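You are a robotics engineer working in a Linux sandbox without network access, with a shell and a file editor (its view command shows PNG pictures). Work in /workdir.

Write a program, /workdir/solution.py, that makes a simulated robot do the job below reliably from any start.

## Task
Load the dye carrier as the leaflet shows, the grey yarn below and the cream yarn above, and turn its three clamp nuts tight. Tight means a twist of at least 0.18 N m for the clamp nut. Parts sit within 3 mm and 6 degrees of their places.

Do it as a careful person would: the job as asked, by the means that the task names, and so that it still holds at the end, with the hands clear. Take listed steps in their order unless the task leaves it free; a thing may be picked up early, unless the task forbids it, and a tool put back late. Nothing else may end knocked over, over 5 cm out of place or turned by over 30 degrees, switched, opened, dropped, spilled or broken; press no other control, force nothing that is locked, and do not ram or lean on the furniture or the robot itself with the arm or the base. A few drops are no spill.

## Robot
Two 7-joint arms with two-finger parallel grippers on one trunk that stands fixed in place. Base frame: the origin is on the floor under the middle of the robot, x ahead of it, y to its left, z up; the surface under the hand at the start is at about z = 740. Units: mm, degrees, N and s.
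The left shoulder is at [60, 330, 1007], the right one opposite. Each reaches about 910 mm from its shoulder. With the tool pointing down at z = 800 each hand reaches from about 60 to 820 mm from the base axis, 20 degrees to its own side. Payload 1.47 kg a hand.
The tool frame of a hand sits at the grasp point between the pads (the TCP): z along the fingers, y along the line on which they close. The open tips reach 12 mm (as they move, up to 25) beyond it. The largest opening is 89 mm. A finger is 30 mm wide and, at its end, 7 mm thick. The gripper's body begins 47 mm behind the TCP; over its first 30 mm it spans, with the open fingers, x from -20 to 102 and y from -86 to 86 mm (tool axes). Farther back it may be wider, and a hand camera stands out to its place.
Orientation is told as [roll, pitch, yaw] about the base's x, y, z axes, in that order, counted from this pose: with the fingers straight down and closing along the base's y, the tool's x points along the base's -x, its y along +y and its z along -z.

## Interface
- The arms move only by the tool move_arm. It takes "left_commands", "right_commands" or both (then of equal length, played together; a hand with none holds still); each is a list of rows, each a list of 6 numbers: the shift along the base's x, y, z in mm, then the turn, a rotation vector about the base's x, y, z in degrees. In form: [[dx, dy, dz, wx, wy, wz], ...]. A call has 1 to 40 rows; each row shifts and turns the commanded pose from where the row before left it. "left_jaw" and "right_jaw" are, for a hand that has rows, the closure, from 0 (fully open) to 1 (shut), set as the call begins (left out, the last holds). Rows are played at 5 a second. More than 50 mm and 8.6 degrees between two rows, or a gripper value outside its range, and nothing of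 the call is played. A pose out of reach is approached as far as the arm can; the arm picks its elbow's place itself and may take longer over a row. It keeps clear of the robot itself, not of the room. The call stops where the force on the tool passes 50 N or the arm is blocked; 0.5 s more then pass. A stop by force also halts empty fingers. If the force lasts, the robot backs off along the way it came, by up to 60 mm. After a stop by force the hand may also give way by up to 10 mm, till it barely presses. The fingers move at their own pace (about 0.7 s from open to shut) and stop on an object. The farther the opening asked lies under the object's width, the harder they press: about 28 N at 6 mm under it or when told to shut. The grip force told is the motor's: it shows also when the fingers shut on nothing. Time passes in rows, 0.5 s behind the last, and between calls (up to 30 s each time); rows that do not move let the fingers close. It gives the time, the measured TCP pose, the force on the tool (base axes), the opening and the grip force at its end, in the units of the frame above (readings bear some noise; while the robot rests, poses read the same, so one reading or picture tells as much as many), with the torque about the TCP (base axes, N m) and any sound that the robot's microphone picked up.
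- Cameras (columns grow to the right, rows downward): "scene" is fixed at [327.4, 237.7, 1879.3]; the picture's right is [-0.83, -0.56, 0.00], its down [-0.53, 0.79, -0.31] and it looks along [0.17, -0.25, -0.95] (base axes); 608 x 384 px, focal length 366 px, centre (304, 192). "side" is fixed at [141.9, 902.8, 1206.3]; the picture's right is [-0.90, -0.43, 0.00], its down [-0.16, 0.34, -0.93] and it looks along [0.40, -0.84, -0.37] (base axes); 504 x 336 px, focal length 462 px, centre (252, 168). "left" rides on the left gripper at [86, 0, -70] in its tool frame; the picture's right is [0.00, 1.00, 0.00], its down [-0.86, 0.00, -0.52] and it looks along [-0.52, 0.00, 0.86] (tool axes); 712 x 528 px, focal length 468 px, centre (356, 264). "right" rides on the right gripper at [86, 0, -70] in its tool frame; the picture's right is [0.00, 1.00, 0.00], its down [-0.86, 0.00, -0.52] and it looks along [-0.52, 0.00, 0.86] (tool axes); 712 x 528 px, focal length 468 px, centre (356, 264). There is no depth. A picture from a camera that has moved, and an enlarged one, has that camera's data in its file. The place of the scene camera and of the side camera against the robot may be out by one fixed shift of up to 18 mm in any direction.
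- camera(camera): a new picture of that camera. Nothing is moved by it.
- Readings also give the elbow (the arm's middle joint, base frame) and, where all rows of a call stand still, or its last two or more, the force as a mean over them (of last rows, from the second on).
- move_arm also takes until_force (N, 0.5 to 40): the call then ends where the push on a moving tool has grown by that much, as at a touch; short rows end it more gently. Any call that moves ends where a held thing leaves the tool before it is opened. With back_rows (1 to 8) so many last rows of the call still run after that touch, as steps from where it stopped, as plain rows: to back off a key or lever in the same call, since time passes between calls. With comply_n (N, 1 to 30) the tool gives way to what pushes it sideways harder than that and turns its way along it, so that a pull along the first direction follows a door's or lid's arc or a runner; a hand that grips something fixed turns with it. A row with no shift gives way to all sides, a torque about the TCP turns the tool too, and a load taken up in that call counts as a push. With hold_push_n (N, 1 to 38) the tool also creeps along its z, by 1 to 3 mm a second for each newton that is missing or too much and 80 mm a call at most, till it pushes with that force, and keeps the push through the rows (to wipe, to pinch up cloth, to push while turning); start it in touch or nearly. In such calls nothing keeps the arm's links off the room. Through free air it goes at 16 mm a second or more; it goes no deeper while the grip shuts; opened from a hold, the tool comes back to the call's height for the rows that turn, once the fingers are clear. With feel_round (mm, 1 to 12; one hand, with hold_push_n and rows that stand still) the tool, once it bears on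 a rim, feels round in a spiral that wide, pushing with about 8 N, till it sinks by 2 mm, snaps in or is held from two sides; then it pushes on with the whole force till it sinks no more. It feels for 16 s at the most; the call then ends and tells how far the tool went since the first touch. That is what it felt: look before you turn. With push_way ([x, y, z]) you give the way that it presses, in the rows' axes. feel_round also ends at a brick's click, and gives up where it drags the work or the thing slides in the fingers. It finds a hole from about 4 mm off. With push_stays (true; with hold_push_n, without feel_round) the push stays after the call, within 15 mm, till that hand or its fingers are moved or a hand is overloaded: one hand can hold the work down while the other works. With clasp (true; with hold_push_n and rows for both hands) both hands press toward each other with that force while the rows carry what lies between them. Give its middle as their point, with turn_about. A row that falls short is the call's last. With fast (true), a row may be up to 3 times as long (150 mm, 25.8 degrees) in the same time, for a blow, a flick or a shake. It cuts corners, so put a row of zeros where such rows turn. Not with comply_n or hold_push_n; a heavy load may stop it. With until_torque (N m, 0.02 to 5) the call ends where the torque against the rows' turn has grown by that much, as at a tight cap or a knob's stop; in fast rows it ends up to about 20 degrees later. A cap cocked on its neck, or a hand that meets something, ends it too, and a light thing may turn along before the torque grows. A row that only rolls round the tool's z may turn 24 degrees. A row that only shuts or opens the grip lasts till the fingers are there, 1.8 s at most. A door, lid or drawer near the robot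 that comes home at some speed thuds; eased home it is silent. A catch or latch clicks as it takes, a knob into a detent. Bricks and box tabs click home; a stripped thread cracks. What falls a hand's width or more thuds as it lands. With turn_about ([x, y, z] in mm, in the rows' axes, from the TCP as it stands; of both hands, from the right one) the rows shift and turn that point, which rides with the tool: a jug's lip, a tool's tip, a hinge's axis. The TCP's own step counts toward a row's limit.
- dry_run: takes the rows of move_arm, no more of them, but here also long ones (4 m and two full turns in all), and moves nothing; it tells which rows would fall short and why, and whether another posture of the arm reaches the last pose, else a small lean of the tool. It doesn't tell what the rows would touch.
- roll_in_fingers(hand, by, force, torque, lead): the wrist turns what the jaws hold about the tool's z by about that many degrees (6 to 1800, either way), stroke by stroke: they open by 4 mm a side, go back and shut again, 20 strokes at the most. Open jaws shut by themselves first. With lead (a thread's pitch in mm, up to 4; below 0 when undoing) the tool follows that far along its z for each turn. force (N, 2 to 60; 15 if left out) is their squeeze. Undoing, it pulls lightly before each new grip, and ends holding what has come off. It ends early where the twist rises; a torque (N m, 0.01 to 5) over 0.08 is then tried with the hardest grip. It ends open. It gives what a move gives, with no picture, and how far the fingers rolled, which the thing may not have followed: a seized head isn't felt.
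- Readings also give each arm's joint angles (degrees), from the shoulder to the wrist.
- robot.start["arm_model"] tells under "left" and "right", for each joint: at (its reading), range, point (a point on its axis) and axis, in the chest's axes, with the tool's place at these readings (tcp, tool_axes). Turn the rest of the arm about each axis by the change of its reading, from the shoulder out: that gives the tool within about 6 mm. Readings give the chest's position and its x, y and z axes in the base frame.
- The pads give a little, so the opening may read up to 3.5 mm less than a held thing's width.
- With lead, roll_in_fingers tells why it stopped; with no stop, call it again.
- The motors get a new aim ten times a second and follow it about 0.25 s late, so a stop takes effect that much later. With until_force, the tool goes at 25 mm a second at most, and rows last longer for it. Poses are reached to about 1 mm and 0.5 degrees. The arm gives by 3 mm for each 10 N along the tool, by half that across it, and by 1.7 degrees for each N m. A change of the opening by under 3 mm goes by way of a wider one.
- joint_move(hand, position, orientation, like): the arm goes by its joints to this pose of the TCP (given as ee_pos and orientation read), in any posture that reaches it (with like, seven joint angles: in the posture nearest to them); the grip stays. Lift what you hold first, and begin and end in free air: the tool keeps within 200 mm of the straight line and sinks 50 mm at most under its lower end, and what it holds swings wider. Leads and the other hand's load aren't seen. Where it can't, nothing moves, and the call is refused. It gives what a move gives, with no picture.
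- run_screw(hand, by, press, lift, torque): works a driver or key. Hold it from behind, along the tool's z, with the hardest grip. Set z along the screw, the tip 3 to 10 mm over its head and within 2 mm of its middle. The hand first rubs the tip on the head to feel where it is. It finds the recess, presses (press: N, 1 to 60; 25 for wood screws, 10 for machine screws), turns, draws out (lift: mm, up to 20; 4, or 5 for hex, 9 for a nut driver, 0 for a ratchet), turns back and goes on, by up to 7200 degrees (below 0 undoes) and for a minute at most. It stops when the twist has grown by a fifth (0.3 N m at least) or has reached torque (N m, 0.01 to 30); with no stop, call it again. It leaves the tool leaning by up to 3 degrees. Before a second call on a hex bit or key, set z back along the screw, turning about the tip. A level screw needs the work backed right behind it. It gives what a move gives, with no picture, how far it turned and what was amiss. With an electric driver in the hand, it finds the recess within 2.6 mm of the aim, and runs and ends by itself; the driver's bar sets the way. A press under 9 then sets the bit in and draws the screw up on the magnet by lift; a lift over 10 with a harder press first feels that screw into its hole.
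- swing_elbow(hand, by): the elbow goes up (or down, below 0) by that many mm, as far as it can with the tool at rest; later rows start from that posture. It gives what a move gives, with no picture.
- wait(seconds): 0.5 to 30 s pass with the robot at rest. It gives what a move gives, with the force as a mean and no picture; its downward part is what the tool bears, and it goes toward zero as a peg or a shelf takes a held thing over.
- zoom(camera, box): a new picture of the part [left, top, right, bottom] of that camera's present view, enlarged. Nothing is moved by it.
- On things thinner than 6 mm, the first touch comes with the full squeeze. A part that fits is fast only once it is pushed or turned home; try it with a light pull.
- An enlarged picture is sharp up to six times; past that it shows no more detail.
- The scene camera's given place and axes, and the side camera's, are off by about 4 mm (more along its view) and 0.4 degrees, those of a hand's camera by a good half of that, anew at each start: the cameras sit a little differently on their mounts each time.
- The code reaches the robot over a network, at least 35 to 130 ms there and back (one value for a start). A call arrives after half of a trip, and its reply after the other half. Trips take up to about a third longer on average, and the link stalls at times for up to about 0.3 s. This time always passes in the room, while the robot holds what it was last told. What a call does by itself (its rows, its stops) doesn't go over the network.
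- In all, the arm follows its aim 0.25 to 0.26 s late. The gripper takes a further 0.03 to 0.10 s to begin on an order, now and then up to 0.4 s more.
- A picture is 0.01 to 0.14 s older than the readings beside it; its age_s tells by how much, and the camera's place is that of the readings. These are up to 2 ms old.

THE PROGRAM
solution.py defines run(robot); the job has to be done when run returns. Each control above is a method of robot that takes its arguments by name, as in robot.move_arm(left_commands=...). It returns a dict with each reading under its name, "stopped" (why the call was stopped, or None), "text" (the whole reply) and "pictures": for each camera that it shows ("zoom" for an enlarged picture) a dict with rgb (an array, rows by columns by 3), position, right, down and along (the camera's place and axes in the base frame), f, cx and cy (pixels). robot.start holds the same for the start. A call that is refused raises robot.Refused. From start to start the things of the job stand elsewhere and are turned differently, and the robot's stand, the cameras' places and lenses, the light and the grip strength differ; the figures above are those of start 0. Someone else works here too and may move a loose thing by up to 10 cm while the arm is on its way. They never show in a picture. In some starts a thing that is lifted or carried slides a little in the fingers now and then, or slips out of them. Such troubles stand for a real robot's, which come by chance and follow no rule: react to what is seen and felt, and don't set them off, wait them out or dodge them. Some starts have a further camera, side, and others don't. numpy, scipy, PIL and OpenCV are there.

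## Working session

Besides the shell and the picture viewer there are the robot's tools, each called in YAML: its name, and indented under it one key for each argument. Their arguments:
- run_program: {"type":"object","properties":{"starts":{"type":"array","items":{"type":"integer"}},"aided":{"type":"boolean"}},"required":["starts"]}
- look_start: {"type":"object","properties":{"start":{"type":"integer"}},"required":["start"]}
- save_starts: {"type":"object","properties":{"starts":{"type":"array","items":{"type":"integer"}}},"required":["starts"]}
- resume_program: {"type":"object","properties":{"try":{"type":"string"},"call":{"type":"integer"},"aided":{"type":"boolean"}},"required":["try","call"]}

Start 0 reads:
time_s: 0.0
left_ee_pos: [387.5, 56.2, 1097.9]
left_orientation: [-0.1, -0.1, 0.0]
left_ft_force: [-0.5, -1.0, -0.8]
left_torque: [0.0, 0.0, -0.02]
left_finger_gap: 88.7
left_gripper_force: 0.3
left_joint angles: [36.4, -9.9, 3.1, 106.1, 0.6, 83.7, -140.6]
left_elbow: [56.6, 328.8, 1302.6]
right_ee_pos: [447.1, -377.2, 1014.7]
right_orientation: [0.0, 0.0, 0.0]
right_ft_force: [-0.6, -0.7, 0.4]
right_torque: [0.01, 0.0, -0.01]
right_finger_gap: 88.7
right_gripper_force: 0.1
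right_joint angles: [-58.5, -24.7, 43.9, 125.8, 17.6, 73.3, 157.5]
right_elbow: [43.8, -234.7, 1288.8]
chest position: [-0.1, -0.1, 1006.9]
chest axes: [[1.0, 0.0, 0.0], [0.0, 1.0, 0.0], [0.0, 0.0, 1.0]]
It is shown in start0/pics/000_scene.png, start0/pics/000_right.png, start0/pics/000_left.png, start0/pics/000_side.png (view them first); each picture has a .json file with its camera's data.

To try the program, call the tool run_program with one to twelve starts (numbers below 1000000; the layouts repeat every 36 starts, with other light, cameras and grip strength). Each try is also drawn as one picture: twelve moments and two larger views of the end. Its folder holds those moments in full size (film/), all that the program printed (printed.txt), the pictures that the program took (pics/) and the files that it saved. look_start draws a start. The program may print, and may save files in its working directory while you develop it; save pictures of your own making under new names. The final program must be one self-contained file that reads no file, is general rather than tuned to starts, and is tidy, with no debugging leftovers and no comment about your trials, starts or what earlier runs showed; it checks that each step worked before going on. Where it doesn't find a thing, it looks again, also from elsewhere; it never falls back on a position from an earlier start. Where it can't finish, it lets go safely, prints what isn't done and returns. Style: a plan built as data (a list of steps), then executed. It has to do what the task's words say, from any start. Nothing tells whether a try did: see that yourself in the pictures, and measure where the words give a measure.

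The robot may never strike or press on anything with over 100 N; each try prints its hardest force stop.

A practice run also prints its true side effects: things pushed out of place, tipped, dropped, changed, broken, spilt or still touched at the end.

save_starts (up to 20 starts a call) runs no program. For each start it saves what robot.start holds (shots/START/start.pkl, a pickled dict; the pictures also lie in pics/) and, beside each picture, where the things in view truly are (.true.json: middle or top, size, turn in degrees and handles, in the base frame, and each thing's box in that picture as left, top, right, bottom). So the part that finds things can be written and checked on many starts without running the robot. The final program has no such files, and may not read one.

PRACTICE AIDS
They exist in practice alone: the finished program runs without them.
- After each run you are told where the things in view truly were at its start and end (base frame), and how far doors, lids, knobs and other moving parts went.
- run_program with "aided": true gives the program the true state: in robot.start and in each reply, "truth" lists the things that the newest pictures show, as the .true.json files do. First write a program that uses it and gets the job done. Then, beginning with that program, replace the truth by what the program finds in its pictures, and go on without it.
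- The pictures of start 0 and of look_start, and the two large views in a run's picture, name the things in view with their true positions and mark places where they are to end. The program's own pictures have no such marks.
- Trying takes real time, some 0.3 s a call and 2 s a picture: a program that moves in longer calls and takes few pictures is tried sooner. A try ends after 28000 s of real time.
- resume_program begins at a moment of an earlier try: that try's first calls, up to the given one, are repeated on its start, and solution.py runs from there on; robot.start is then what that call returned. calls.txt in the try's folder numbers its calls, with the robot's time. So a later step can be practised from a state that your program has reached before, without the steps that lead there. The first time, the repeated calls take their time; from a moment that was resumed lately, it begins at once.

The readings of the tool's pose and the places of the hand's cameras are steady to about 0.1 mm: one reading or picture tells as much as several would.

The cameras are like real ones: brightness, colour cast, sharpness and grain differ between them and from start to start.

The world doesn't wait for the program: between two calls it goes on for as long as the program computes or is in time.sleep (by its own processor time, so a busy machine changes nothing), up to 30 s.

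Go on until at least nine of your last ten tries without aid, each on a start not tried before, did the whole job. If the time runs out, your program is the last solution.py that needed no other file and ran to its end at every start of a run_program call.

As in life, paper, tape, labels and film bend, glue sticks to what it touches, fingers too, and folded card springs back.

```bash
cd /workdir; ls -laR . | head -50; for f in start0/pics/*.json; do echo $f; cat $f; echo; done
```

```text
.:
total 16
drwxr-xr-x  4 agent agent 4096 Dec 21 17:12 .
drwxr-xr-x 22 root  root  4096 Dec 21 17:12 ..
drwxr-xr-x  2 agent agent 4096 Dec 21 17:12 pics
drwxr-xr-x  3 agent agent 4096 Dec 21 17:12 start0

./pics:
total 8
drwxr-xr-x 2 agent agent 4096 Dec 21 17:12 .
drwxr-xr-x 4 agent agent 4096 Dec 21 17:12 ..

./start0:
total 12
drwxr-xr-x 3 agent agent 4096 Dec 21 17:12 .
drwxr-xr-x 4 agent agent 4096 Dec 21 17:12 ..
drwxr-xr-x 2 agent agent 4096 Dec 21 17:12 pics

./start0/pics:
total 1412
drwxr-xr-x 2 agent agent   4096 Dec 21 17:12 .
drwxr-xr-x 3 agent agent   4096 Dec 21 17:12 ..
-rw-r--r-- 1 agent agent    193 Jan  1  1970 000_left.json
-rw-r--r-- 1 agent agent 450771 Jan  1  1970 000_left.png
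-rw-r--r-- 1 agent agent    195 Jan  1  1970 000_right.json
-rw-r--r-- 1 agent agent 390308 Jan  1  1970 000_right.png
-rw-r--r-- 1 agent agent    197 Jan  1  1970 000_scene.json
-rw-r--r-- 1 agent agent 331244 Jan  1  1970 000_scene.png
-rw-r--r-- 1 agent agent    196 Jan  1  1970 000_side.json
-rw-r--r-- 1 agent agent 238492 Jan  1  1970 000_side.png
start0/pics/000_left.json
{"position": [301.6, 56.2, 1167.8], "right": [0.0011, 1.0, -0.0031], "down": [0.8553, 0.0006, 0.5181], "along": [0.5181, -0.0032, -0.8553], "f": 468.5, "cx": 356.0, "cy": 264.0, "age_s": 0.014}
start0/pics/000_right.json
{"position": [361.6, -377.4, 1085.7], "right": [0.0003, 1.0, -0.0018], "down": [0.8558, 0.0007, 0.5173], "along": [0.5173, -0.0017, -0.8558], "f": 468.5, "cx": 356.0, "cy": 264.0, "age_s": 0.019}
start0/pics/000_scene.json
{"position": [327.4, 237.7, 1879.3], "right": [-0.8299, -0.5579, 0.0], "down": [-0.5312, 0.7901, -0.3058], "along": [0.1706, -0.2538, -0.9521], "f": 366.5, "cx": 304.0, "cy": 192.0, "age_s": 0.038}
start0/pics/000_side.json
{"position": [141.9, 902.8, 1206.3], "right": [-0.9006, -0.4346, 0.0], "down": [-0.1625, 0.3369, -0.9274], "along": [0.403, -0.8353, -0.3741], "f": 461.6, "cx": 252.0, "cy": 168.0, "age_s": 0.036}
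```

View /workdir/start0/pics/000_scene.png

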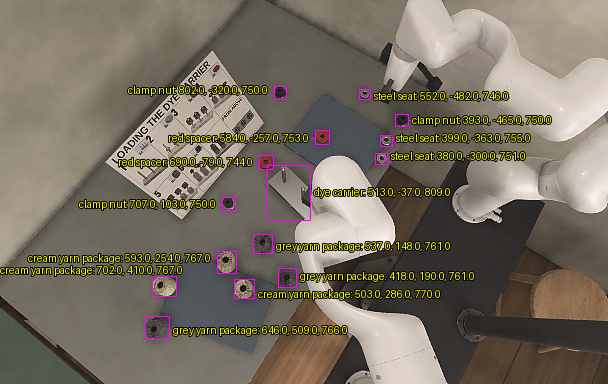

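View /workdir/start0/pics/000_right.png

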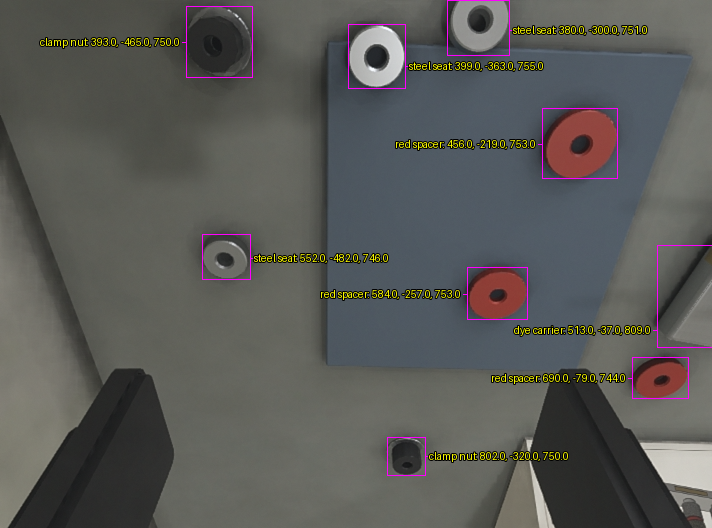

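View /workdir/start0/pics/000_left.png

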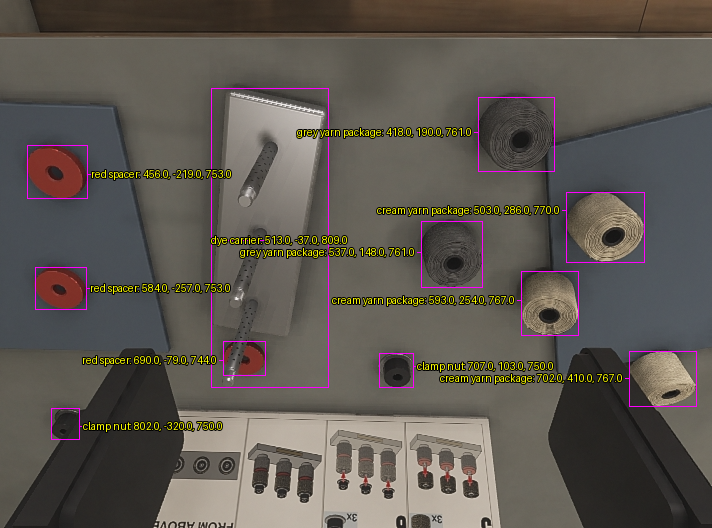

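View /workdir/start0/pics/000_side.png

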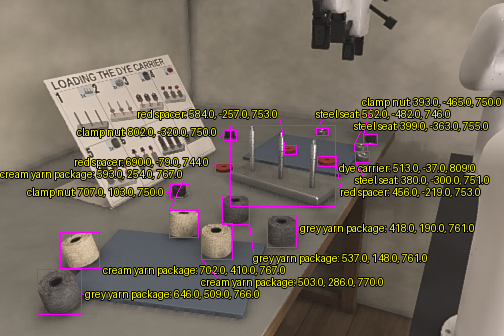

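save_starts:
  starts: [0,1,2,3,4,5,6,7,8,9,10,11,12,13,14,15,16,17,18,19]

```text
shots/0: start.pkl, pics/000_scene.true.json, pics/000_right.true.json, pics/000_left.true.json, pics/000_side.true.json
shots/1: start.pkl, pics/000_scene.true.json, pics/000_right.true.json, pics/000_left.true.json, pics/000_side.true.json
shots/2: start.pkl, pics/000_scene.true.json, pics/000_right.true.json, pics/000_left.true.json, pics/000_side.true.json
shots/3: start.pkl, pics/000_scene.true.json, pics/000_right.true.json, pics/000_left.true.json, pics/000_side.true.json
shots/4: start.pkl, pics/000_scene.true.json, pics/000_right.true.json, pics/000_left.true.json, pics/000_side.true.json
shots/5: start.pkl, pics/000_scene.true.json, pics/000_right.true.json, pics/000_left.true.json, pics/000_side.true.json
shots/6: start.pkl, pics/000_scene.true.json, pics/000_right.true.json, pics/000_left.true.json, pics/000_side.true.json
shots/7: start.pkl, pics/000_scene.true.json, pics/000_right.true.json, pics/000_left.true.json, pics/000_side.true.json
shots/8: start.pkl, pics/000_scene.true.json, pics/000_right.true.json, pics/000_left.true.json, pics/000_side.true.json
shots/9: start.pkl, pics/000_scene.true.json, pics/000_right.true.json, pics/000_left.true.json, pics/000_side.true.json
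shots/10: start.pkl, pics/000_scene.true.json, pics/000_right.true.json, pics/000_left.true.json, pics/000_side.true.json
shots/11: start.pkl, pics/000_scene.true.json, pics/000_right.true.json, pics/000_left.true.json, pics/000_side.true.json
shots/12: start.pkl, pics/000_scene.true.json, pics/000_right.true.json, pics/000_left.true.json, pics/000_side.true.json
shots/13: start.pkl, pics/000_scene.true.json, pics/000_right.true.json, pics/000_left.true.json, pics/000_side.true.json
shots/14: start.pkl, pics/000_scene.true.json, pics/000_right.true.json, pics/000_left.true.json, pics/000_side.true.json
shots/15: start.pkl, pics/000_scene.true.json, pics/000_right.true.json, pics/000_left.true.json, pics/000_side.true.json
shots/16: start.pkl, pics/000_scene.true.json, pics/000_right.true.json, pics/000_left.true.json, pics/000_side.true.json
shots/17: start.pkl, pics/000_scene.true.json, pics/000_right.true.json, pics/000_left.true.json, pics/000_side.true.json
shots/18: start.pkl, pics/000_scene.true.json, pics/000_right.true.json, pics/000_left.true.json, pics/000_side.true.json
shots/19: start.pkl, pics/000_scene.true.json, pics/000_right.true.json, pics/000_left.true.json, pics/000_side.true.json
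```

```bash
cd /workdir; ls shots shots/0 shots/0/*; cat shots/0/pics/*scene*.true.json; nproc; free -g; python3 -c "import cv2, scipy, numpy; print(cv2.__version__, scipy.__version__, numpy.__version__)"; python3 --version; pip list 2>/dev/null
```

```text
shots/0/start.pkl

shots:
0
1
10
11
12
13
14
15
16
17
18
19
2
3
4
5
6
7
8
9

shots/0:
pics
start.pkl

shots/0/pics:
000_left.json
000_left.png
000_left.true.json
000_right.json
000_right.png
000_right.true.json
000_scene.json
000_scene.png
000_scene.true.json
000_side.json
000_side.png
000_side.true.json
{"time_s": 0.0, "things": [{"name": "dye carrier", "centre": [513.0, -37.0, 809.0], "size": [250.0, 85.0, 138.0], "yaw": -12.0, "tilt": 0, "foot_top_z": [740.0, 878.0], "box": [267, 165, 310, 220]}, {"name": "grey yarn package", "centre": [646.0, 509.0, 766.0], "size": [54.0, 54.0, 42.0], "yaw": -62.0, "tilt": 12, "foot_top_z": [739.0, 793.0], "box": [145, 316, 169, 339]}, {"name": "grey yarn package", "centre": [537.0, 148.0, 761.0], "size": [54.0, 54.0, 42.0], "yaw": 41.0, "tilt": 0, "foot_top_z": [740.0, 782.0], "box": [253, 234, 272, 253]}, {"name": "grey yarn package", "centre": [418.0, 190.0, 761.0], "size": [54.0, 54.0, 42.0], "yaw": -118.0, "tilt": 0, "foot_top_z": [740.0, 782.0], "box": [278, 268, 296, 287]}, {"name": "cream yarn package", "centre": [702.0, 410.0, 767.0], "size": [54.0, 54.0, 42.0], "yaw": 176.0, "tilt": 14, "foot_top_z": [738.0, 795.0], "box": [152, 276, 176, 296]}, {"name": "cream yarn package", "centre": [503.0, 286.0, 770.0], "size": [54.0, 54.0, 42.0], "yaw": 18.0, "tilt": 0, "foot_top_z": [749.0, 791.0], "box": [234, 279, 254, 298]}, {"name": "cream yarn package", "centre": [593.0, 254.0, 767.0], "size": [54.0, 54.0, 42.0], "yaw": 175.0, "tilt": 16, "foot_top_z": [738.0, 797.0], "box":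 [217, 251, 236, 273]}, {"name": "steel seat", "centre": [380.0, -300.0, 751.0], "size": [36.0, 34.0, 13.0], "yaw": -142.0, "tilt": 17, "foot_top_z": [738.0, 765.0], "box": [375, 153, 387, 164]}, {"name": "red spacer", "centre": [690.0, -79.0, 744.0], "size": [48.0, 48.0, 9.0], "yaw": -9.0, "tilt": 0, "foot_top_z": [740.0, 749.0], "box": [259, 155, 273, 169]}, {"name": "steel seat", "centre": [552.0, -482.0, 746.0], "size": [36.0, 34.0, 13.0], "yaw": -146.0, "tilt": 0, "foot_top_z": [740.0, 753.0], "box": [359, 89, 370, 99]}, {"name": "red spacer", "centre": [584.0, -257.0, 753.0], "size": [48.0, 48.0, 9.0], "yaw": -138.0, "tilt": 0, "foot_top_z": [749.0, 758.0], "box": [315, 130, 329, 144]}, {"name": "steel seat", "centre": [399.0, -363.0, 755.0], "size": [36.0, 34.0, 13.0], "yaw": -19.0, "tilt": 0, "foot_top_z": [749.0, 762.0], "box": [380, 135, 392, 146]}, {"name": "red spacer", "centre": [456.0, -219.0, 753.0], "size": [48.0, 48.0, 9.0], "yaw": -91.0, "tilt": 0, "foot_top_z": [749.0, 758.0]}, {"name": "clamp nut", "centre": [802.0, -320.0, 750.0], "size": [42.0, 40.0, 21.0], "yaw": -123.0, "tilt": 0, "foot_top_z": [740.0, 761.0], "box": [274, 86, 286, 99]}, {"name": "clamp nut", "centre": [707.0, 103.0, 750.0], "size": [42.0, 40.0, 21.0], "yaw": 20.0, "tilt": 0, "foot_top_z": [740.0, 761.0], "box": [222, 197, 235, 210]}, {"name": "clamp nut", "centre": [393.0, -465.0, 750.0], "size": [42.0, 40.0, 21.0], "yaw": -175.0, "tilt": 0, "foot_top_z": [740.0, 761.0], "box": [395, 114, 408, 126]}]}2
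               total        used        free      shared  buff/cache   available
Mem:               3           0           3           0           0           3
Swap:              0           0           0
4.12.0 1.16.1 2.3.5
Python 3.13.15
```

```bash
cd /workdir; cat > mont.py <<'E'
import sys, numpy as np
from PIL import Image, ImageDraw
def mont(files, out, cols, scale=1.0):
    ims=[Image.open(f).convert('RGB') for f in files]
    w=max(i.width for i in ims); h=max(i.height for i in ims)
    w2,h2=int(w*scale),int(h*scale)
    rows=(len(ims)+cols-1)//cols
    M=Image.new('RGB',(cols*w2,rows*h2))
    for k,(i,f) in enumerate(zip(ims,files)):
        i=i.resize((int(i.width*scale),int(i.height*scale)),Image.LANCZOS)
        ImageDraw.Draw(i).text((3,3),f[-34:],fill=(255,255,0))
        M.paste(i,((k%cols)*w2,(k//cols)*h2))
    M.save(out)
if __name__=='__main__':
    mont(sys.argv[4:],sys.argv[1],int(sys.argv[2]),float(sys.argv[3]))
E
mkdir -p v; python3 mont.py v/a.png 3 1 shots/{0..11}/pics/000_scene.png
python3 -c "
import pickle
d=pickle.load(open('shots/1/start.pkl','rb'))
for k,v in d.items():
    if k=='pictures':
        for c,p in v.items(): print(c,{a:(b if a!='rgb' else b.shape) for a,b in p.items()})
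    else: print(k,repr(v))
"
```

```text
stopped None
text 'time_s: 0.0\nleft_ee_pos: [453.2, 94.6, 1037.4]\nleft_orientation: [0.0, 0.0, 0.0]\nleft_ft_force: [0.1, -0.2, -0.3]\nleft_torque: [-0.01, 0.0, -0.02]\nleft_finger_gap: 88.7\nleft_gripper_force: 0.0\nleft_joint angles: [28.7, -4.1, 2.2, 109.9, 0.2, 74.2, -149.2]\nleft_elbow: [87.3, 310.6, 1304.5]\nright_ee_pos: [406.6, -221.0, 1083.6]\nright_orientation: [0.0, 0.0, 0.1]\nright_ft_force: [1.1, 0.1, -0.1]\nright_torque: [0.01, 0.01, -0.03]\nright_finger_gap: 88.8\nright_gripper_force: 0.1\nright_joint angles: [78.5, -35.1, -44.0, 118.5, -23.6, 88.5, -139.2]\nright_elbow: [69.1, -471.3, 1268.0]\nchest position: [-0.1, -0.2, 1007.0]\nchest axes: [[1.0, 0.0004, 0.0], [-0.0004, 1.0, 0.0], [0.0, 0.0, 1.0]]'
time_s 0.0
left_ee_pos [453.2, 94.6, 1037.4]
left_orientation [0.0, 0.0, 0.0]
left_ft_force [0.1, -0.2, -0.3]
left_torque [-0.01, 0.0, -0.02]
left_finger_gap 88.7
left_gripper_force 0.0
left_joint angles [28.7, -4.1, 2.2, 109.9, 0.2, 74.2, -149.2]
left_elbow [87.3, 310.6, 1304.5]
right_ee_pos [406.6, -221.0, 1083.6]
right_orientation [0.0, 0.0, 0.1]
right_ft_force [1.1, 0.1, -0.1]
right_torque [0.01, 0.01, -0.03]
right_finger_gap 88.8
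right_gripper_force 0.1
right_joint angles [78.5, -35.1, -44.0, 118.5, -23.6, 88.5, -139.2]
right_elbow [69.1, -471.3, 1268.0]
chest position [-0.1, -0.2, 1007.0]
chest axes [[1.0, 0.0004, 0.0], [-0.0004, 1.0, 0.0], [0.0, 0.0, 1.0]]
scene {'position': array([ 417.3, -199.4, 1916.6]), 'right': array([ 0.4476, -0.8942,  0.    ]), 'down': array([-0.8874, -0.4442, -0.1236]), 'along': array([ 0.1105,  0.0553, -0.9923]), 'f': 397.9, 'cx': 304.0, 'cy': 192.0, 'age_s': 0.028, 'rgb': (384, 608, 3)}
right {'position': array([ 321.2, -220.7, 1154.2]), 'right': array([ 1.e-04,  1.e+00, -5.e-04]), 'down': array([8.565e-01, 1.000e-04, 5.161e-01]), 'along': array([ 5.161e-01, -4.000e-04, -8.564e-01]), 'f': 468.5, 'cx': 356.0, 'cy': 264.0, 'age_s': 0.047, 'rgb': (528, 712, 3)}
left {'position': array([ 367.6,   94.4, 1107.2]), 'right': array([ 5.e-04,  1.e+00, -3.e-04]), 'down': array([ 8.566e-01, -2.000e-04,  5.161e-01]), 'along': array([ 5.161e-01, -4.000e-04, -8.566e-01]), 'f': 468.5, 'cx': 356.0, 'cy': 264.0, 'age_s': 0.033, 'rgb': (528, 712, 3)}
side {'position': array([ -20.3, 1154.9, 1225. ]), 'right': array([-0.891 , -0.4541,  0.    ]), 'down': array([-0.1334,  0.2618, -0.9559]), 'along': array([ 0.4341, -0.8516, -0.2938]), 'f': 461.6, 'cx': 252.0, 'cy': 168.0, 'age_s': 0.031, 'rgb': (336, 504, 3)}
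arm_model {'left': {'at': [28.69, -4.06, 2.17, 109.88, 0.16, 74.17, -149.16], 'range': [[-175.0, 175.0], [-116.0, 118.0], [-175.0, 175.0], [-3.0, 181.0], [-175.0, 175.0], [-95.0, 178.0], [-175.0, 175.0]], 'point': [[60.0, 330.0, 0.0], [60.0, 330.0, 0.0], [41.8, 340.0, 292.3], [86.8, 313.1, 296.0], [387.8, 133.3, 277.1], [387.8, 133.3, 277.1], [453.1, 94.4, 180.1]], 'axis': [[0.0, 0.0, -1.0], [0.4801, 0.8772, 0.0], [0.0621, -0.034, -0.9975], [0.5129, 0.8584, 0.0027], [-0.8263, 0.4928, 0.2727], [0.5123, 0.8588, 0.0001], [0.0, 0.0, 1.0]], 'slides': [False, False, False, False, False, False, False], 'tcp': [453.1, 94.4, 30.3], 'tool_axes': [[-1.0, -0.0005, 0.0], [-0.0005, 1.0, 0.0], [0.0, 0.0, -1.0]]}, 'right': {'at': [78.45, -35.14, -44.0, 118.5, -23.59, 88.49, -139.22], 'range': [[-175.0, 175.0], [-116.0, 118.0], [-175.0, 175.0], [-3.0, 181.0], [-175.0, 175.0], [-95.0, 178.0], [-175.0, 175.0]], 'point': [[60.0, -330.0, 0.0], [60.0, -330.0, 0.0], [26.2, -495.2, 239.6], [68.2, -472.3, 261.3], [349.0, -270.8, 323.3], [349.0, -270.8, 323.3], [406.5, -221.1, 226.3]], 'axis': [[0.0, 0.0, 1.0], [-0.9798, 0.2002, 0.0], [-0.1152, -0.5639, 0.8178], [-0.591, 0.7006, 0.3999], [0.7567, 0.6533, -0.0263], [-0.6535, 0.7569, -0.0001], [0.0002, -0.0001, -1.0]], 'slides': [False, False, False, False, False, False, False], 'tcp': [406.5, -221.1, 76.5], 'tool_axes': [[-1.0, -0.0005, -0.0002], [-0.0005, 1.0, -0.0001], [0.0002, -0.0001, -1.0]]}}
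```

View /workdir/v/a.png

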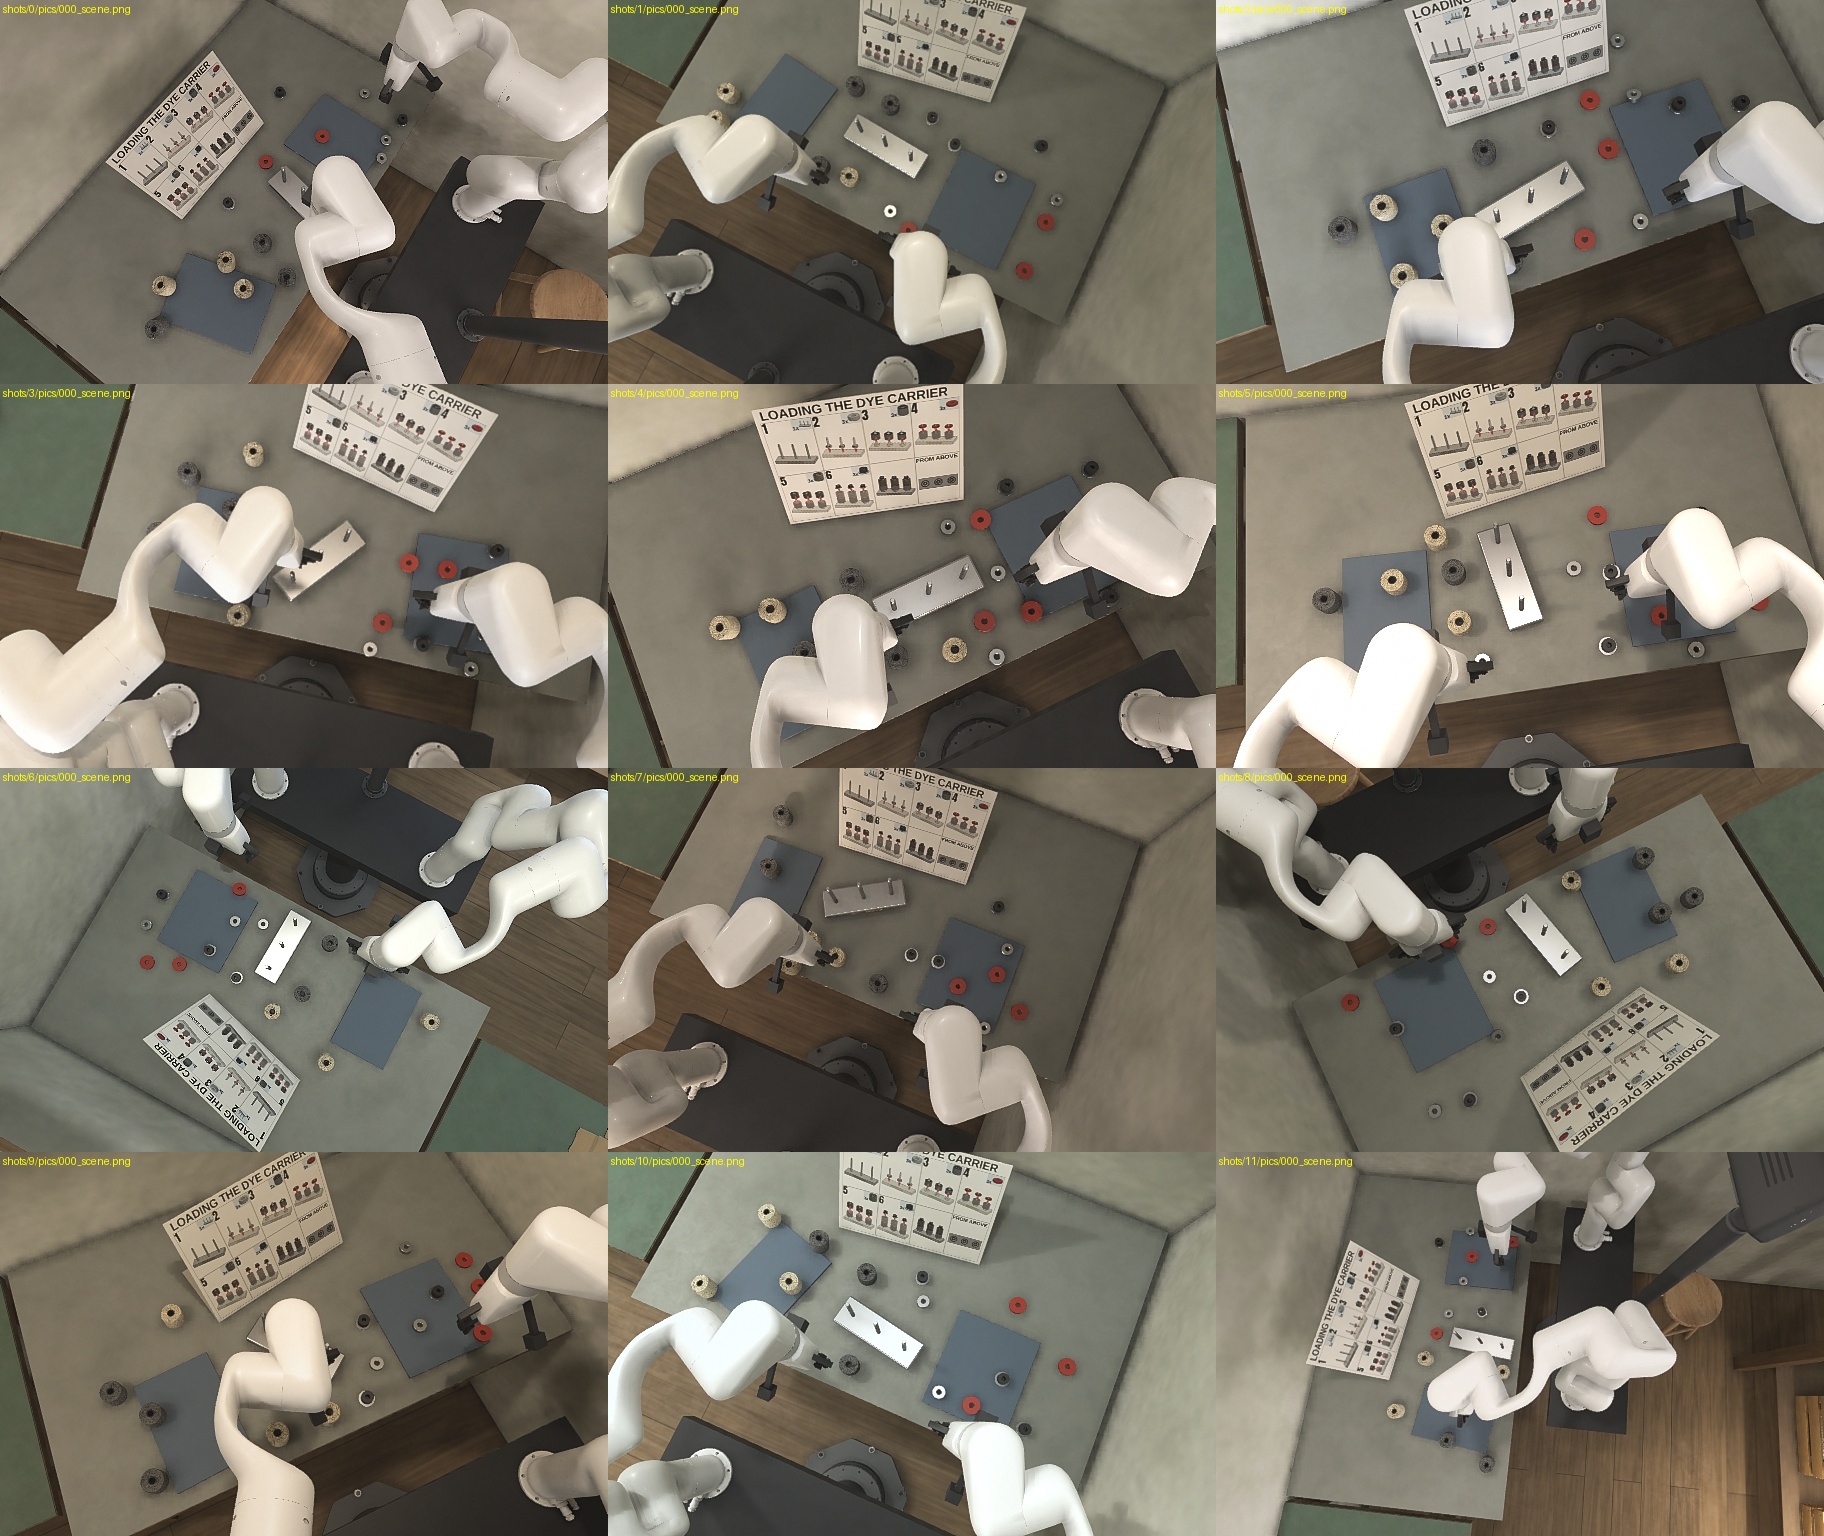

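save_starts:
  starts: [20,21,22,23,24,25,26,27,28,29,30,31,32,33,34,35]

```text
shots/20: start.pkl, pics/000_scene.true.json, pics/000_right.true.json, pics/000_left.true.json, pics/000_side.true.json
shots/21: start.pkl, pics/000_scene.true.json, pics/000_right.true.json, pics/000_left.true.json, pics/000_side.true.json
shots/22: start.pkl, pics/000_scene.true.json, pics/000_right.true.json, pics/000_left.true.json, pics/000_side.true.json
shots/23: start.pkl, pics/000_scene.true.json, pics/000_right.true.json, pics/000_left.true.json, pics/000_side.true.json
shots/24: start.pkl, pics/000_scene.true.json, pics/000_right.true.json, pics/000_left.true.json, pics/000_side.true.json
shots/25: start.pkl, pics/000_scene.true.json, pics/000_right.true.json, pics/000_left.true.json, pics/000_side.true.json
shots/26: start.pkl, pics/000_scene.true.json, pics/000_right.true.json, pics/000_left.true.json, pics/000_side.true.json
shots/27: start.pkl, pics/000_scene.true.json, pics/000_right.true.json, pics/000_left.true.json, pics/000_side.true.json
shots/28: start.pkl, pics/000_scene.true.json, pics/000_right.true.json, pics/000_left.true.json, pics/000_side.true.json
shots/29: start.pkl, pics/000_scene.true.json, pics/000_right.true.json, pics/000_left.true.json, pics/000_side.true.json
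shots/30: start.pkl, pics/000_scene.true.json, pics/000_right.true.json, pics/000_left.true.json, pics/000_side.true.json
shots/31: start.pkl, pics/000_scene.true.json, pics/000_right.true.json, pics/000_left.true.json, pics/000_side.true.json
shots/32: start.pkl, pics/000_scene.true.json, pics/000_right.true.json, pics/000_left.true.json, pics/000_side.true.json
shots/33: start.pkl, pics/000_scene.true.json, pics/000_right.true.json, pics/000_left.true.json, pics/000_side.true.json
shots/34: start.pkl, pics/000_scene.true.json, pics/000_right.true.json, pics/000_left.true.json, pics/000_side.true.json
shots/35: start.pkl, pics/000_scene.true.json, pics/000_right.true.json, pics/000_left.true.json, pics/000_side.true.json
```

```bash
cd /workdir; cat > truth.py <<'E'
import json,glob,pickle,numpy as np
def truth(s):
    T=[]
    for f in sorted(glob.glob(f'shots/{s}/pics/*.true.json')):
        for t in json.load(open(f))['things']:
            if not any(t['name']==u['name'] and t['centre']==u['centre'] for u in T): T.append(t)
    return T
E
python3 - <<'E'
from truth import *
import collections
A=collections.defaultdict(list)
for s in range(36):
    T=truth(s); d=pickle.load(open(f'shots/{s}/start.pkl','rb'))
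    c=[t for t in T if t['name']=='dye carrier'][0]
    P=np.array([t['centre'][:2] for t in T if t['name']!='dye carrier'])
    D=np.linalg.norm(P[:,None]-P[None],axis=2)+np.eye(len(P))*1e4
    print(s,len(T),c['centre'],c['size'],c['yaw'],c['foot_top_z'],'side' in d['pictures'],'mind',round(D.min()),'tilts',[(t['name'][:3],t['tilt']) for t in T if t['tilt']>0], d['chest position'],d['left_ee_pos'],d['right_ee_pos'])
    for t in T: A[t['name']].append(t['centre']+t['size'])
for k,v in A.items():
    v=np.array(v); print(k,len(v),v.min(0),v.max(0))
E
cat > solution.py <<'E'
import numpy as np
from PIL import Image
def run(robot):
    r=robot.camera(camera='side')
    print(r['text'])
    r=robot.zoom(camera='side',box=[35,45,215,215])
    r=robot.zoom(camera='side',box=[220,115,345,215])
    r=robot.zoom(camera='scene',box=[100,45,270,225])
    r=robot.zoom(camera='right',box=[170,0,270,90])
    r=robot.zoom(camera='right',box=[330,0,530,100])
    r=robot.zoom(camera='right',box=[520,90,640,190])
    r=robot.zoom(camera='left',box=[190,80,350,400])
    r=robot.zoom(camera='left',box=[400,180,660,350])
    print(r['text'])
    print({k:v for k,v in r['pictures']['zoom'].items() if k!='rgb'})
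E
```

```text
0 16 [513.0, -37.0, 809.0] [250.0, 85.0, 138.0] -12.0 [740.0, 878.0] True mind 66 tilts [('gre', 12), ('cre', 14), ('cre', 16), ('ste', 17)] [-0.1, -0.1, 1006.9] [387.5, 56.2, 1097.9] [447.1, -377.2, 1014.7]
1 16 [638.0, -4.0, 809.0] [250.0, 85.0, 138.0] -94.0 [740.0, 878.0] True mind 73 tilts [('cre', 11)] [-0.1, -0.2, 1007.0] [453.2, 94.6, 1037.4] [406.6, -221.0, 1083.6]
2 16 [575.0, 147.0, 809.0] [250.0, 85.0, 138.0] -78.0 [740.0, 878.0] True mind 101 tilts [('ste', 23)] [0.0, 0.1, 1006.9] [439.5, 284.1, 1004.1] [449.8, -109.1, 1032.3]
3 16 [506.0, 55.0, 809.0] [250.0, 85.0, 138.0] 140.0 [740.0, 878.0] True mind 75 tilts [('cre', 11), ('red', 14), ('cla', 20)] [0.1, -0.0, 1007.0] [442.8, 134.6, 1062.2] [415.9, -202.8, 1056.4]
4 16 [515.0, -10.0, 809.0] [250.0, 85.0, 138.0] -90.0 [740.0, 878.0] True mind 81 tilts [('cre', 13), ('red', 16), ('red', 21)] [-0.0, -0.0, 1007.0] [437.8, 149.5, 1051.7] [423.1, -187.5, 1071.1]
5 16 [610.0, -7.0, 809.0] [250.0, 85.0, 138.0] 10.0 [740.0, 878.0] True mind 87 tilts [('gre', 10), ('cla', 15), ('cla', 21)] [0.1, 0.0, 1007.1] [369.6, 129.8, 1082.7] [483.0, -243.7, 997.8]
6 16 [551.0, -10.0, 809.0] [250.0, 85.0, 138.0] 178.0 [740.0, 878.0] True mind 95 tilts [('gre', 13), ('red', 18)] [0.1, -0.0, 1007.1] [478.5, 237.4, 1000.4] [407.7, -219.3, 1047.6]
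7 16 [686.0, 107.0, 809.0] [250.0, 85.0, 138.0] -59.0 [740.0, 878.0] True mind 82 tilts [] [0.1, 0.2, 1007.1] [448.6, 113.7, 1015.9] [400.7, -231.4, 1083.5]
8 16 [506.0, 135.0, 809.0] [250.0, 85.0, 138.0] -168.0 [740.0, 878.0] True mind 98 tilts [('cre', 13), ('ste', 19), ('red', 17)] [-0.1, 0.1, 1007.0] [394.2, 242.5, 1081.0] [447.5, -118.7, 1010.4]
9 16 [599.0, 71.0, 809.0] [250.0, 85.0, 138.0] 37.0 [740.0, 878.0] True mind 91 tilts [] [0.0, 0.2, 1007.0] [441.9, 137.2, 1018.5] [397.1, -237.7, 1067.4]
10 16 [581.0, 72.0, 809.0] [250.0, 85.0, 138.0] 80.0 [740.0, 878.0] True mind 71 tilts [('gre', 12), ('cre', 11), ('cre', 14)] [-0.1, -0.0, 1007.0] [433.4, 162.5, 1037.2] [407.6, -218.9, 1067.6]
11 16 [450.0, 174.0, 809.0] [250.0, 85.0, 138.0] 174.0 [740.0, 878.0] True mind 92 tilts [('gre', 17)] [0.1, 0.1, 1007.2] [425.7, 376.0, 1041.0] [383.4, -79.6, 1056.3]
12 16 [502.0, 38.0, 809.0] [250.0, 85.0, 138.0] -89.0 [740.0, 878.0] True mind 90 tilts [('cre', 14), ('cre', 11), ('red', 22)] [-0.2, -0.0, 1007.1] [439.4, 145.2, 1017.8] [518.5, -216.4, 997.0]
13 16 [631.0, -70.0, 809.0] [250.0, 85.0, 138.0] -46.0 [740.0, 878.0] True mind 91 tilts [('gre', 12), ('cre', 16)] [-0.0, 0.0, 1007.1] [388.1, 51.7, 1099.6] [403.2, -227.2, 1059.2]
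14 16 [564.0, -80.0, 809.0] [250.0, 85.0, 138.0] -77.0 [740.0, 878.0] True mind 68 tilts [] [-0.1, -0.1, 1007.1] [459.5, 55.7, 1000.7] [427.5, -319.8, 1022.4]
15 16 [553.0, 57.0, 809.0] [250.0, 85.0, 138.0] -85.0 [740.0, 878.0] True mind 78 tilts [('cre', 10), ('red', 14), ('ste', 27), ('red', 14), ('cla', 17)] [-0.1, 0.2, 1007.0] [419.4, 195.8, 1069.4] [428.3, -175.7, 1024.4]
16 16 [561.0, 158.0, 809.0] [250.0, 85.0, 138.0] 11.0 [740.0, 878.0] True mind 64 tilts [] [0.0, 0.0, 1006.9] [397.1, 237.3, 1060.3] [436.2, -155.4, 1072.2]
17 16 [596.0, 129.0, 809.0] [250.0, 85.0, 138.0] -95.0 [740.0, 878.0] True mind 84 tilts [('gre', 12), ('cla', 15)] [0.1, 0.0, 1007.0] [413.6, 207.7, 1024.0] [443.4, -132.7, 998.1]
18 16 [679.0, 165.0, 809.0] [250.0, 85.0, 138.0] -2.0 [740.0, 878.0] True mind 100 tilts [('cre', 11), ('cre', 15)] [0.0, -0.2, 1007.0] [433.2, 163.4, 1060.7] [445.4, -125.1, 1026.4]
19 16 [498.0, 63.0, 809.0] [250.0, 85.0, 138.0] 114.0 [740.0, 878.0] True mind 95 tilts [('cre', 11)] [-0.0, 0.1, 1006.9] [407.2, 220.0, 1040.5] [448.4, -115.3, 1053.2]
20 16 [581.0, 149.0, 809.0] [250.0, 85.0, 138.0] -96.0 [740.0, 878.0] True mind 86 tilts [('gre', 14)] [0.0, 0.1, 1006.8] [381.2, 262.2, 1088.7] [449.1, -112.3, 1031.9]
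21 16 [604.0, 135.0, 809.0] [250.0, 85.0, 138.0] -86.0 [740.0, 878.0] True mind 60 tilts [] [-0.0, 0.1, 1007.0] [465.5, 253.2, 996.1] [445.5, -124.8, 1039.2]
22 16 [593.0, 109.0, 809.0] [250.0, 85.0, 138.0] -79.0 [740.0, 878.0] True mind 98 tilts [] [-0.1, 0.1, 1006.9] [411.9, 211.2, 1088.7] [442.6, -135.0, 1031.3]
23 16 [652.0, 42.0, 809.0] [250.0, 85.0, 138.0] -95.0 [740.0, 878.0] True mind 69 tilts [('gre', 17), ('cre', 17), ('ste', 23), ('cla', 23)] [-0.2, -0.0, 1007.1] [436.2, 155.0, 995.5] [429.2, -172.9, 1032.8]
24 16 [629.0, 91.0, 809.0] [250.0, 85.0, 138.0] -17.0 [740.0, 878.0] True mind 79 tilts [('cre', 16), ('ste', 30)] [-0.0, -0.0, 1007.0] [355.0, 165.0, 1094.3] [370.2, -127.5, 1090.5]
25 16 [593.0, 109.0, 809.0] [250.0, 85.0, 138.0] -90.0 [740.0, 878.0] True mind 84 tilts [('ste', 17), ('red', 15)] [-0.1, 0.1, 1007.0] [394.8, 241.3, 1099.6] [379.8, -95.1, 1086.9]
26 16 [496.0, 10.0, 809.0] [250.0, 85.0, 138.0] 166.0 [740.0, 878.0] True mind 77 tilts [('gre', 19), ('ste', 27)] [-0.1, -0.0, 1007.1] [493.3, 204.4, 990.8] [423.0, -187.8, 1027.9]
27 16 [572.0, 106.0, 809.0] [250.0, 85.0, 138.0] 85.0 [740.0, 878.0] True mind 86 tilts [('cla', 16)] [-0.1, 0.0, 1006.9] [415.4, 204.2, 1026.8] [366.0, -139.8, 1098.3]
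28 16 [678.0, 195.0, 809.0] [250.0, 85.0, 138.0] -1.0 [740.0, 878.0] True mind 95 tilts [('cre', 13), ('cre', 14), ('ste', 17)] [0.0, 0.1, 1006.9] [482.2, 229.8, 1003.8] [444.0, -130.4, 1054.7]
29 16 [653.0, -11.0, 809.0] [250.0, 85.0, 138.0] -91.0 [740.0, 878.0] True mind 83 tilts [('ste', 24)] [-0.0, -0.1, 1006.9] [373.8, 117.0, 1081.0] [466.1, -283.0, 1028.7]
30 16 [557.0, -67.0, 809.0] [250.0, 85.0, 138.0] 180.0 [740.0, 878.0] True mind 74 tilts [('red', 13)] [-0.2, -0.0, 1007.0] [455.1, 83.9, 1033.0] [457.9, -274.8, 1030.9]
31 16 [615.0, 40.0, 809.0] [250.0, 85.0, 138.0] -90.0 [740.0, 878.0] True mind 76 tilts [('red', 13)] [0.1, -0.0, 1006.9] [397.1, 237.2, 1041.1] [416.9, -201.0, 1012.3]
32 16 [509.0, -59.0, 809.0] [250.0, 85.0, 138.0] -87.0 [740.0, 878.0] True mind 91 tilts [('gre', 15)] [0.2, -0.0, 1007.0] [455.4, 82.5, 1024.1] [364.6, -364.8, 1095.3]
33 16 [680.0, 45.0, 809.0] [250.0, 85.0, 138.0] 173.0 [740.0, 878.0] True mind 81 tilts [('gre', 17), ('gre', 14)] [0.1, -0.0, 1006.9] [436.0, 154.8, 1058.0] [396.6, -238.3, 1086.5]
34 16 [648.0, 18.0, 809.0] [250.0, 85.0, 138.0] 69.0 [740.0, 878.0] True mind 71 tilts [('gre', 11)] [0.0, -0.1, 1007.0] [372.1, 121.9, 1085.3] [424.8, -271.0, 1032.6]
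35 16 [625.0, -29.0, 809.0] [250.0, 85.0, 138.0] -90.0 [740.0, 878.0] True mind 81 tilts [('red', 16), ('red', 15)] [-0.1, 0.0, 1006.9] [383.0, 82.5, 1060.6] [387.6, -252.4, 1090.6]
dye carrier 36 [450. -80. 809. 250.  85. 138.] [686. 195. 809. 250.  85. 138.]
grey yarn package 108 [350. -38. 761.  54.  54.  42.] [840. 650. 770.  54.  54.  42.]
cream yarn package 108 [324. -82. 761.  54.  54.  42.] [828. 627. 770.  54.  54.  42.]
steel seat 108 [ 311. -522.  746.   36.   34.   13.] [894. 231. 755.  36.  34.  13.]
red spacer 108 [ 325. -579.  744.   48.   48.    9.] [853. 186. 753.  48.  48.   9.]
clamp nut 108 [ 330. -597.  750.   42.   40.   21.] [891. 103. 759.  42.  40.  21.]
```

run_program:
  starts: [0]

```text
start 0: the program ran to its end; ended at 1 s after 9 calls; force stops 0; side effects: none; picture: runs/003_start0/film.png
truly, at the start (base frame, mm): dye carrier middle [513.0, -37.0, 809.0], turned -12.0 degrees; grey yarn package middle [646.0, 509.0, 766.0], turned -62.0 degrees; grey yarn package middle [537.0, 148.0, 761.0], turned 41.0 degrees; grey yarn package middle [418.0, 190.0, 761.0], turned -118.0 degrees; cream yarn package middle [702.0, 410.0, 767.0], turned 176.0 degrees; cream yarn package middle [503.0, 286.0, 770.0], turned 18.0 degrees; cream yarn package middle [593.0, 254.0, 767.0], turned 175.0 degrees; steel seat middle [380.0, -300.0, 751.0], turned -142.0 degrees; red spacer middle [690.0, -79.0, 744.0], turned -9.0 degrees; steel seat middle [552.0, -482.0, 746.0], turned -146.0 degrees; red spacer middle [584.0, -257.0, 753.0], turned -138.0 degrees; steel seat middle [399.0, -363.0, 755.0], turned -19.0 degrees; red spacer middle [456.0, -219.0, 753.0], turned -91.0 degrees; clamp nut middle [802.0, -320.0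, 750.0], turned -123.0 degrees; clamp nut middle [707.0, 103.0, 750.0], turned 20.0 degrees; clamp nut middle [393.0, -465.0, 750.0], turned -175.0 degrees
truly, at the end (base frame, mm): dye carrier middle [513.0, -37.0, 809.0], turned -12.0 degrees; grey yarn package middle [646.0, 509.0, 766.0], turned -62.0 degrees; grey yarn package middle [537.0, 148.0, 761.0], turned 41.0 degrees; grey yarn package middle [418.0, 190.0, 761.0], turned -118.0 degrees; cream yarn package middle [702.0, 410.0, 767.0], turned 176.0 degrees; cream yarn package middle [503.0, 286.0, 770.0], turned 18.0 degrees; cream yarn package middle [593.0, 254.0, 767.0], turned 175.0 degrees; steel seat middle [380.0, -300.0, 751.0], turned -142.0 degrees; red spacer middle [690.0, -79.0, 744.0], turned -9.0 degrees; steel seat middle [552.0, -482.0, 746.0], turned -146.0 degrees; red spacer middle [584.0, -257.0, 753.0], turned -138.0 degrees; steel seat middle [399.0, -363.0, 755.0], turned -19.0 degrees; red spacer middle [456.0, -219.0, 753.0], turned -91.0 degrees; clamp nut middle [802.0, -320.0, 750.0], turned -123.0 degrees; clamp nut middle [707.0, 103.0, 750.0], turned 20.0 degrees; clamp nut middle [393.0, -465.0, 750.0], turned -175.0 degrees
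taken
2.74 times; it has an f, cx and cy of its own
{'position': array([ 301.6,   56.2, 1167.9]), 'right': array([ 0.0011,  1.    , -0.0031]), 'down': array([8.553e-01, 6.000e-04, 5.181e-01]), 'along': array([ 0.5181, -0.0032, -0.8553]), 'f': 1283.1, 'cx': -120.5, 'cy': 261.3, 'age_s': 0.015}
```

```bash
cd /workdir; ls runs/003_start0 runs/003_start0/pics; cat runs/003_start0/calls.txt; python3 mont.py v/a.png 3 0.9 $(ls runs/003_start0/pics/*zoom*.png | tail -n +2)
```

```text
runs/003_start0:
calls.txt
film
film.png
pics
printed.txt
solution.py

runs/003_start0/pics:
000_left.json
000_left.png
000_right.json
000_right.png
000_scene.json
000_scene.png
000_side.json
000_side.png
001_side.json
001_side.png
002_zoom.json
002_zoom.png
003_zoom.json
003_zoom.png
004_zoom.json
004_zoom.png
005_zoom.json
005_zoom.png
006_zoom.json
006_zoom.png
007_zoom.json
007_zoom.png
008_zoom.json
008_zoom.png
009_zoom.json
009_zoom.png
1 0.1 s camera
2 0.2 s zoom
3 0.3 s zoom
4 0.5 s zoom
5 0.6 s zoom
6 0.7 s zoom
7 0.8 s zoom
8 0.9 s zoom
9 1.0 s zoom
```

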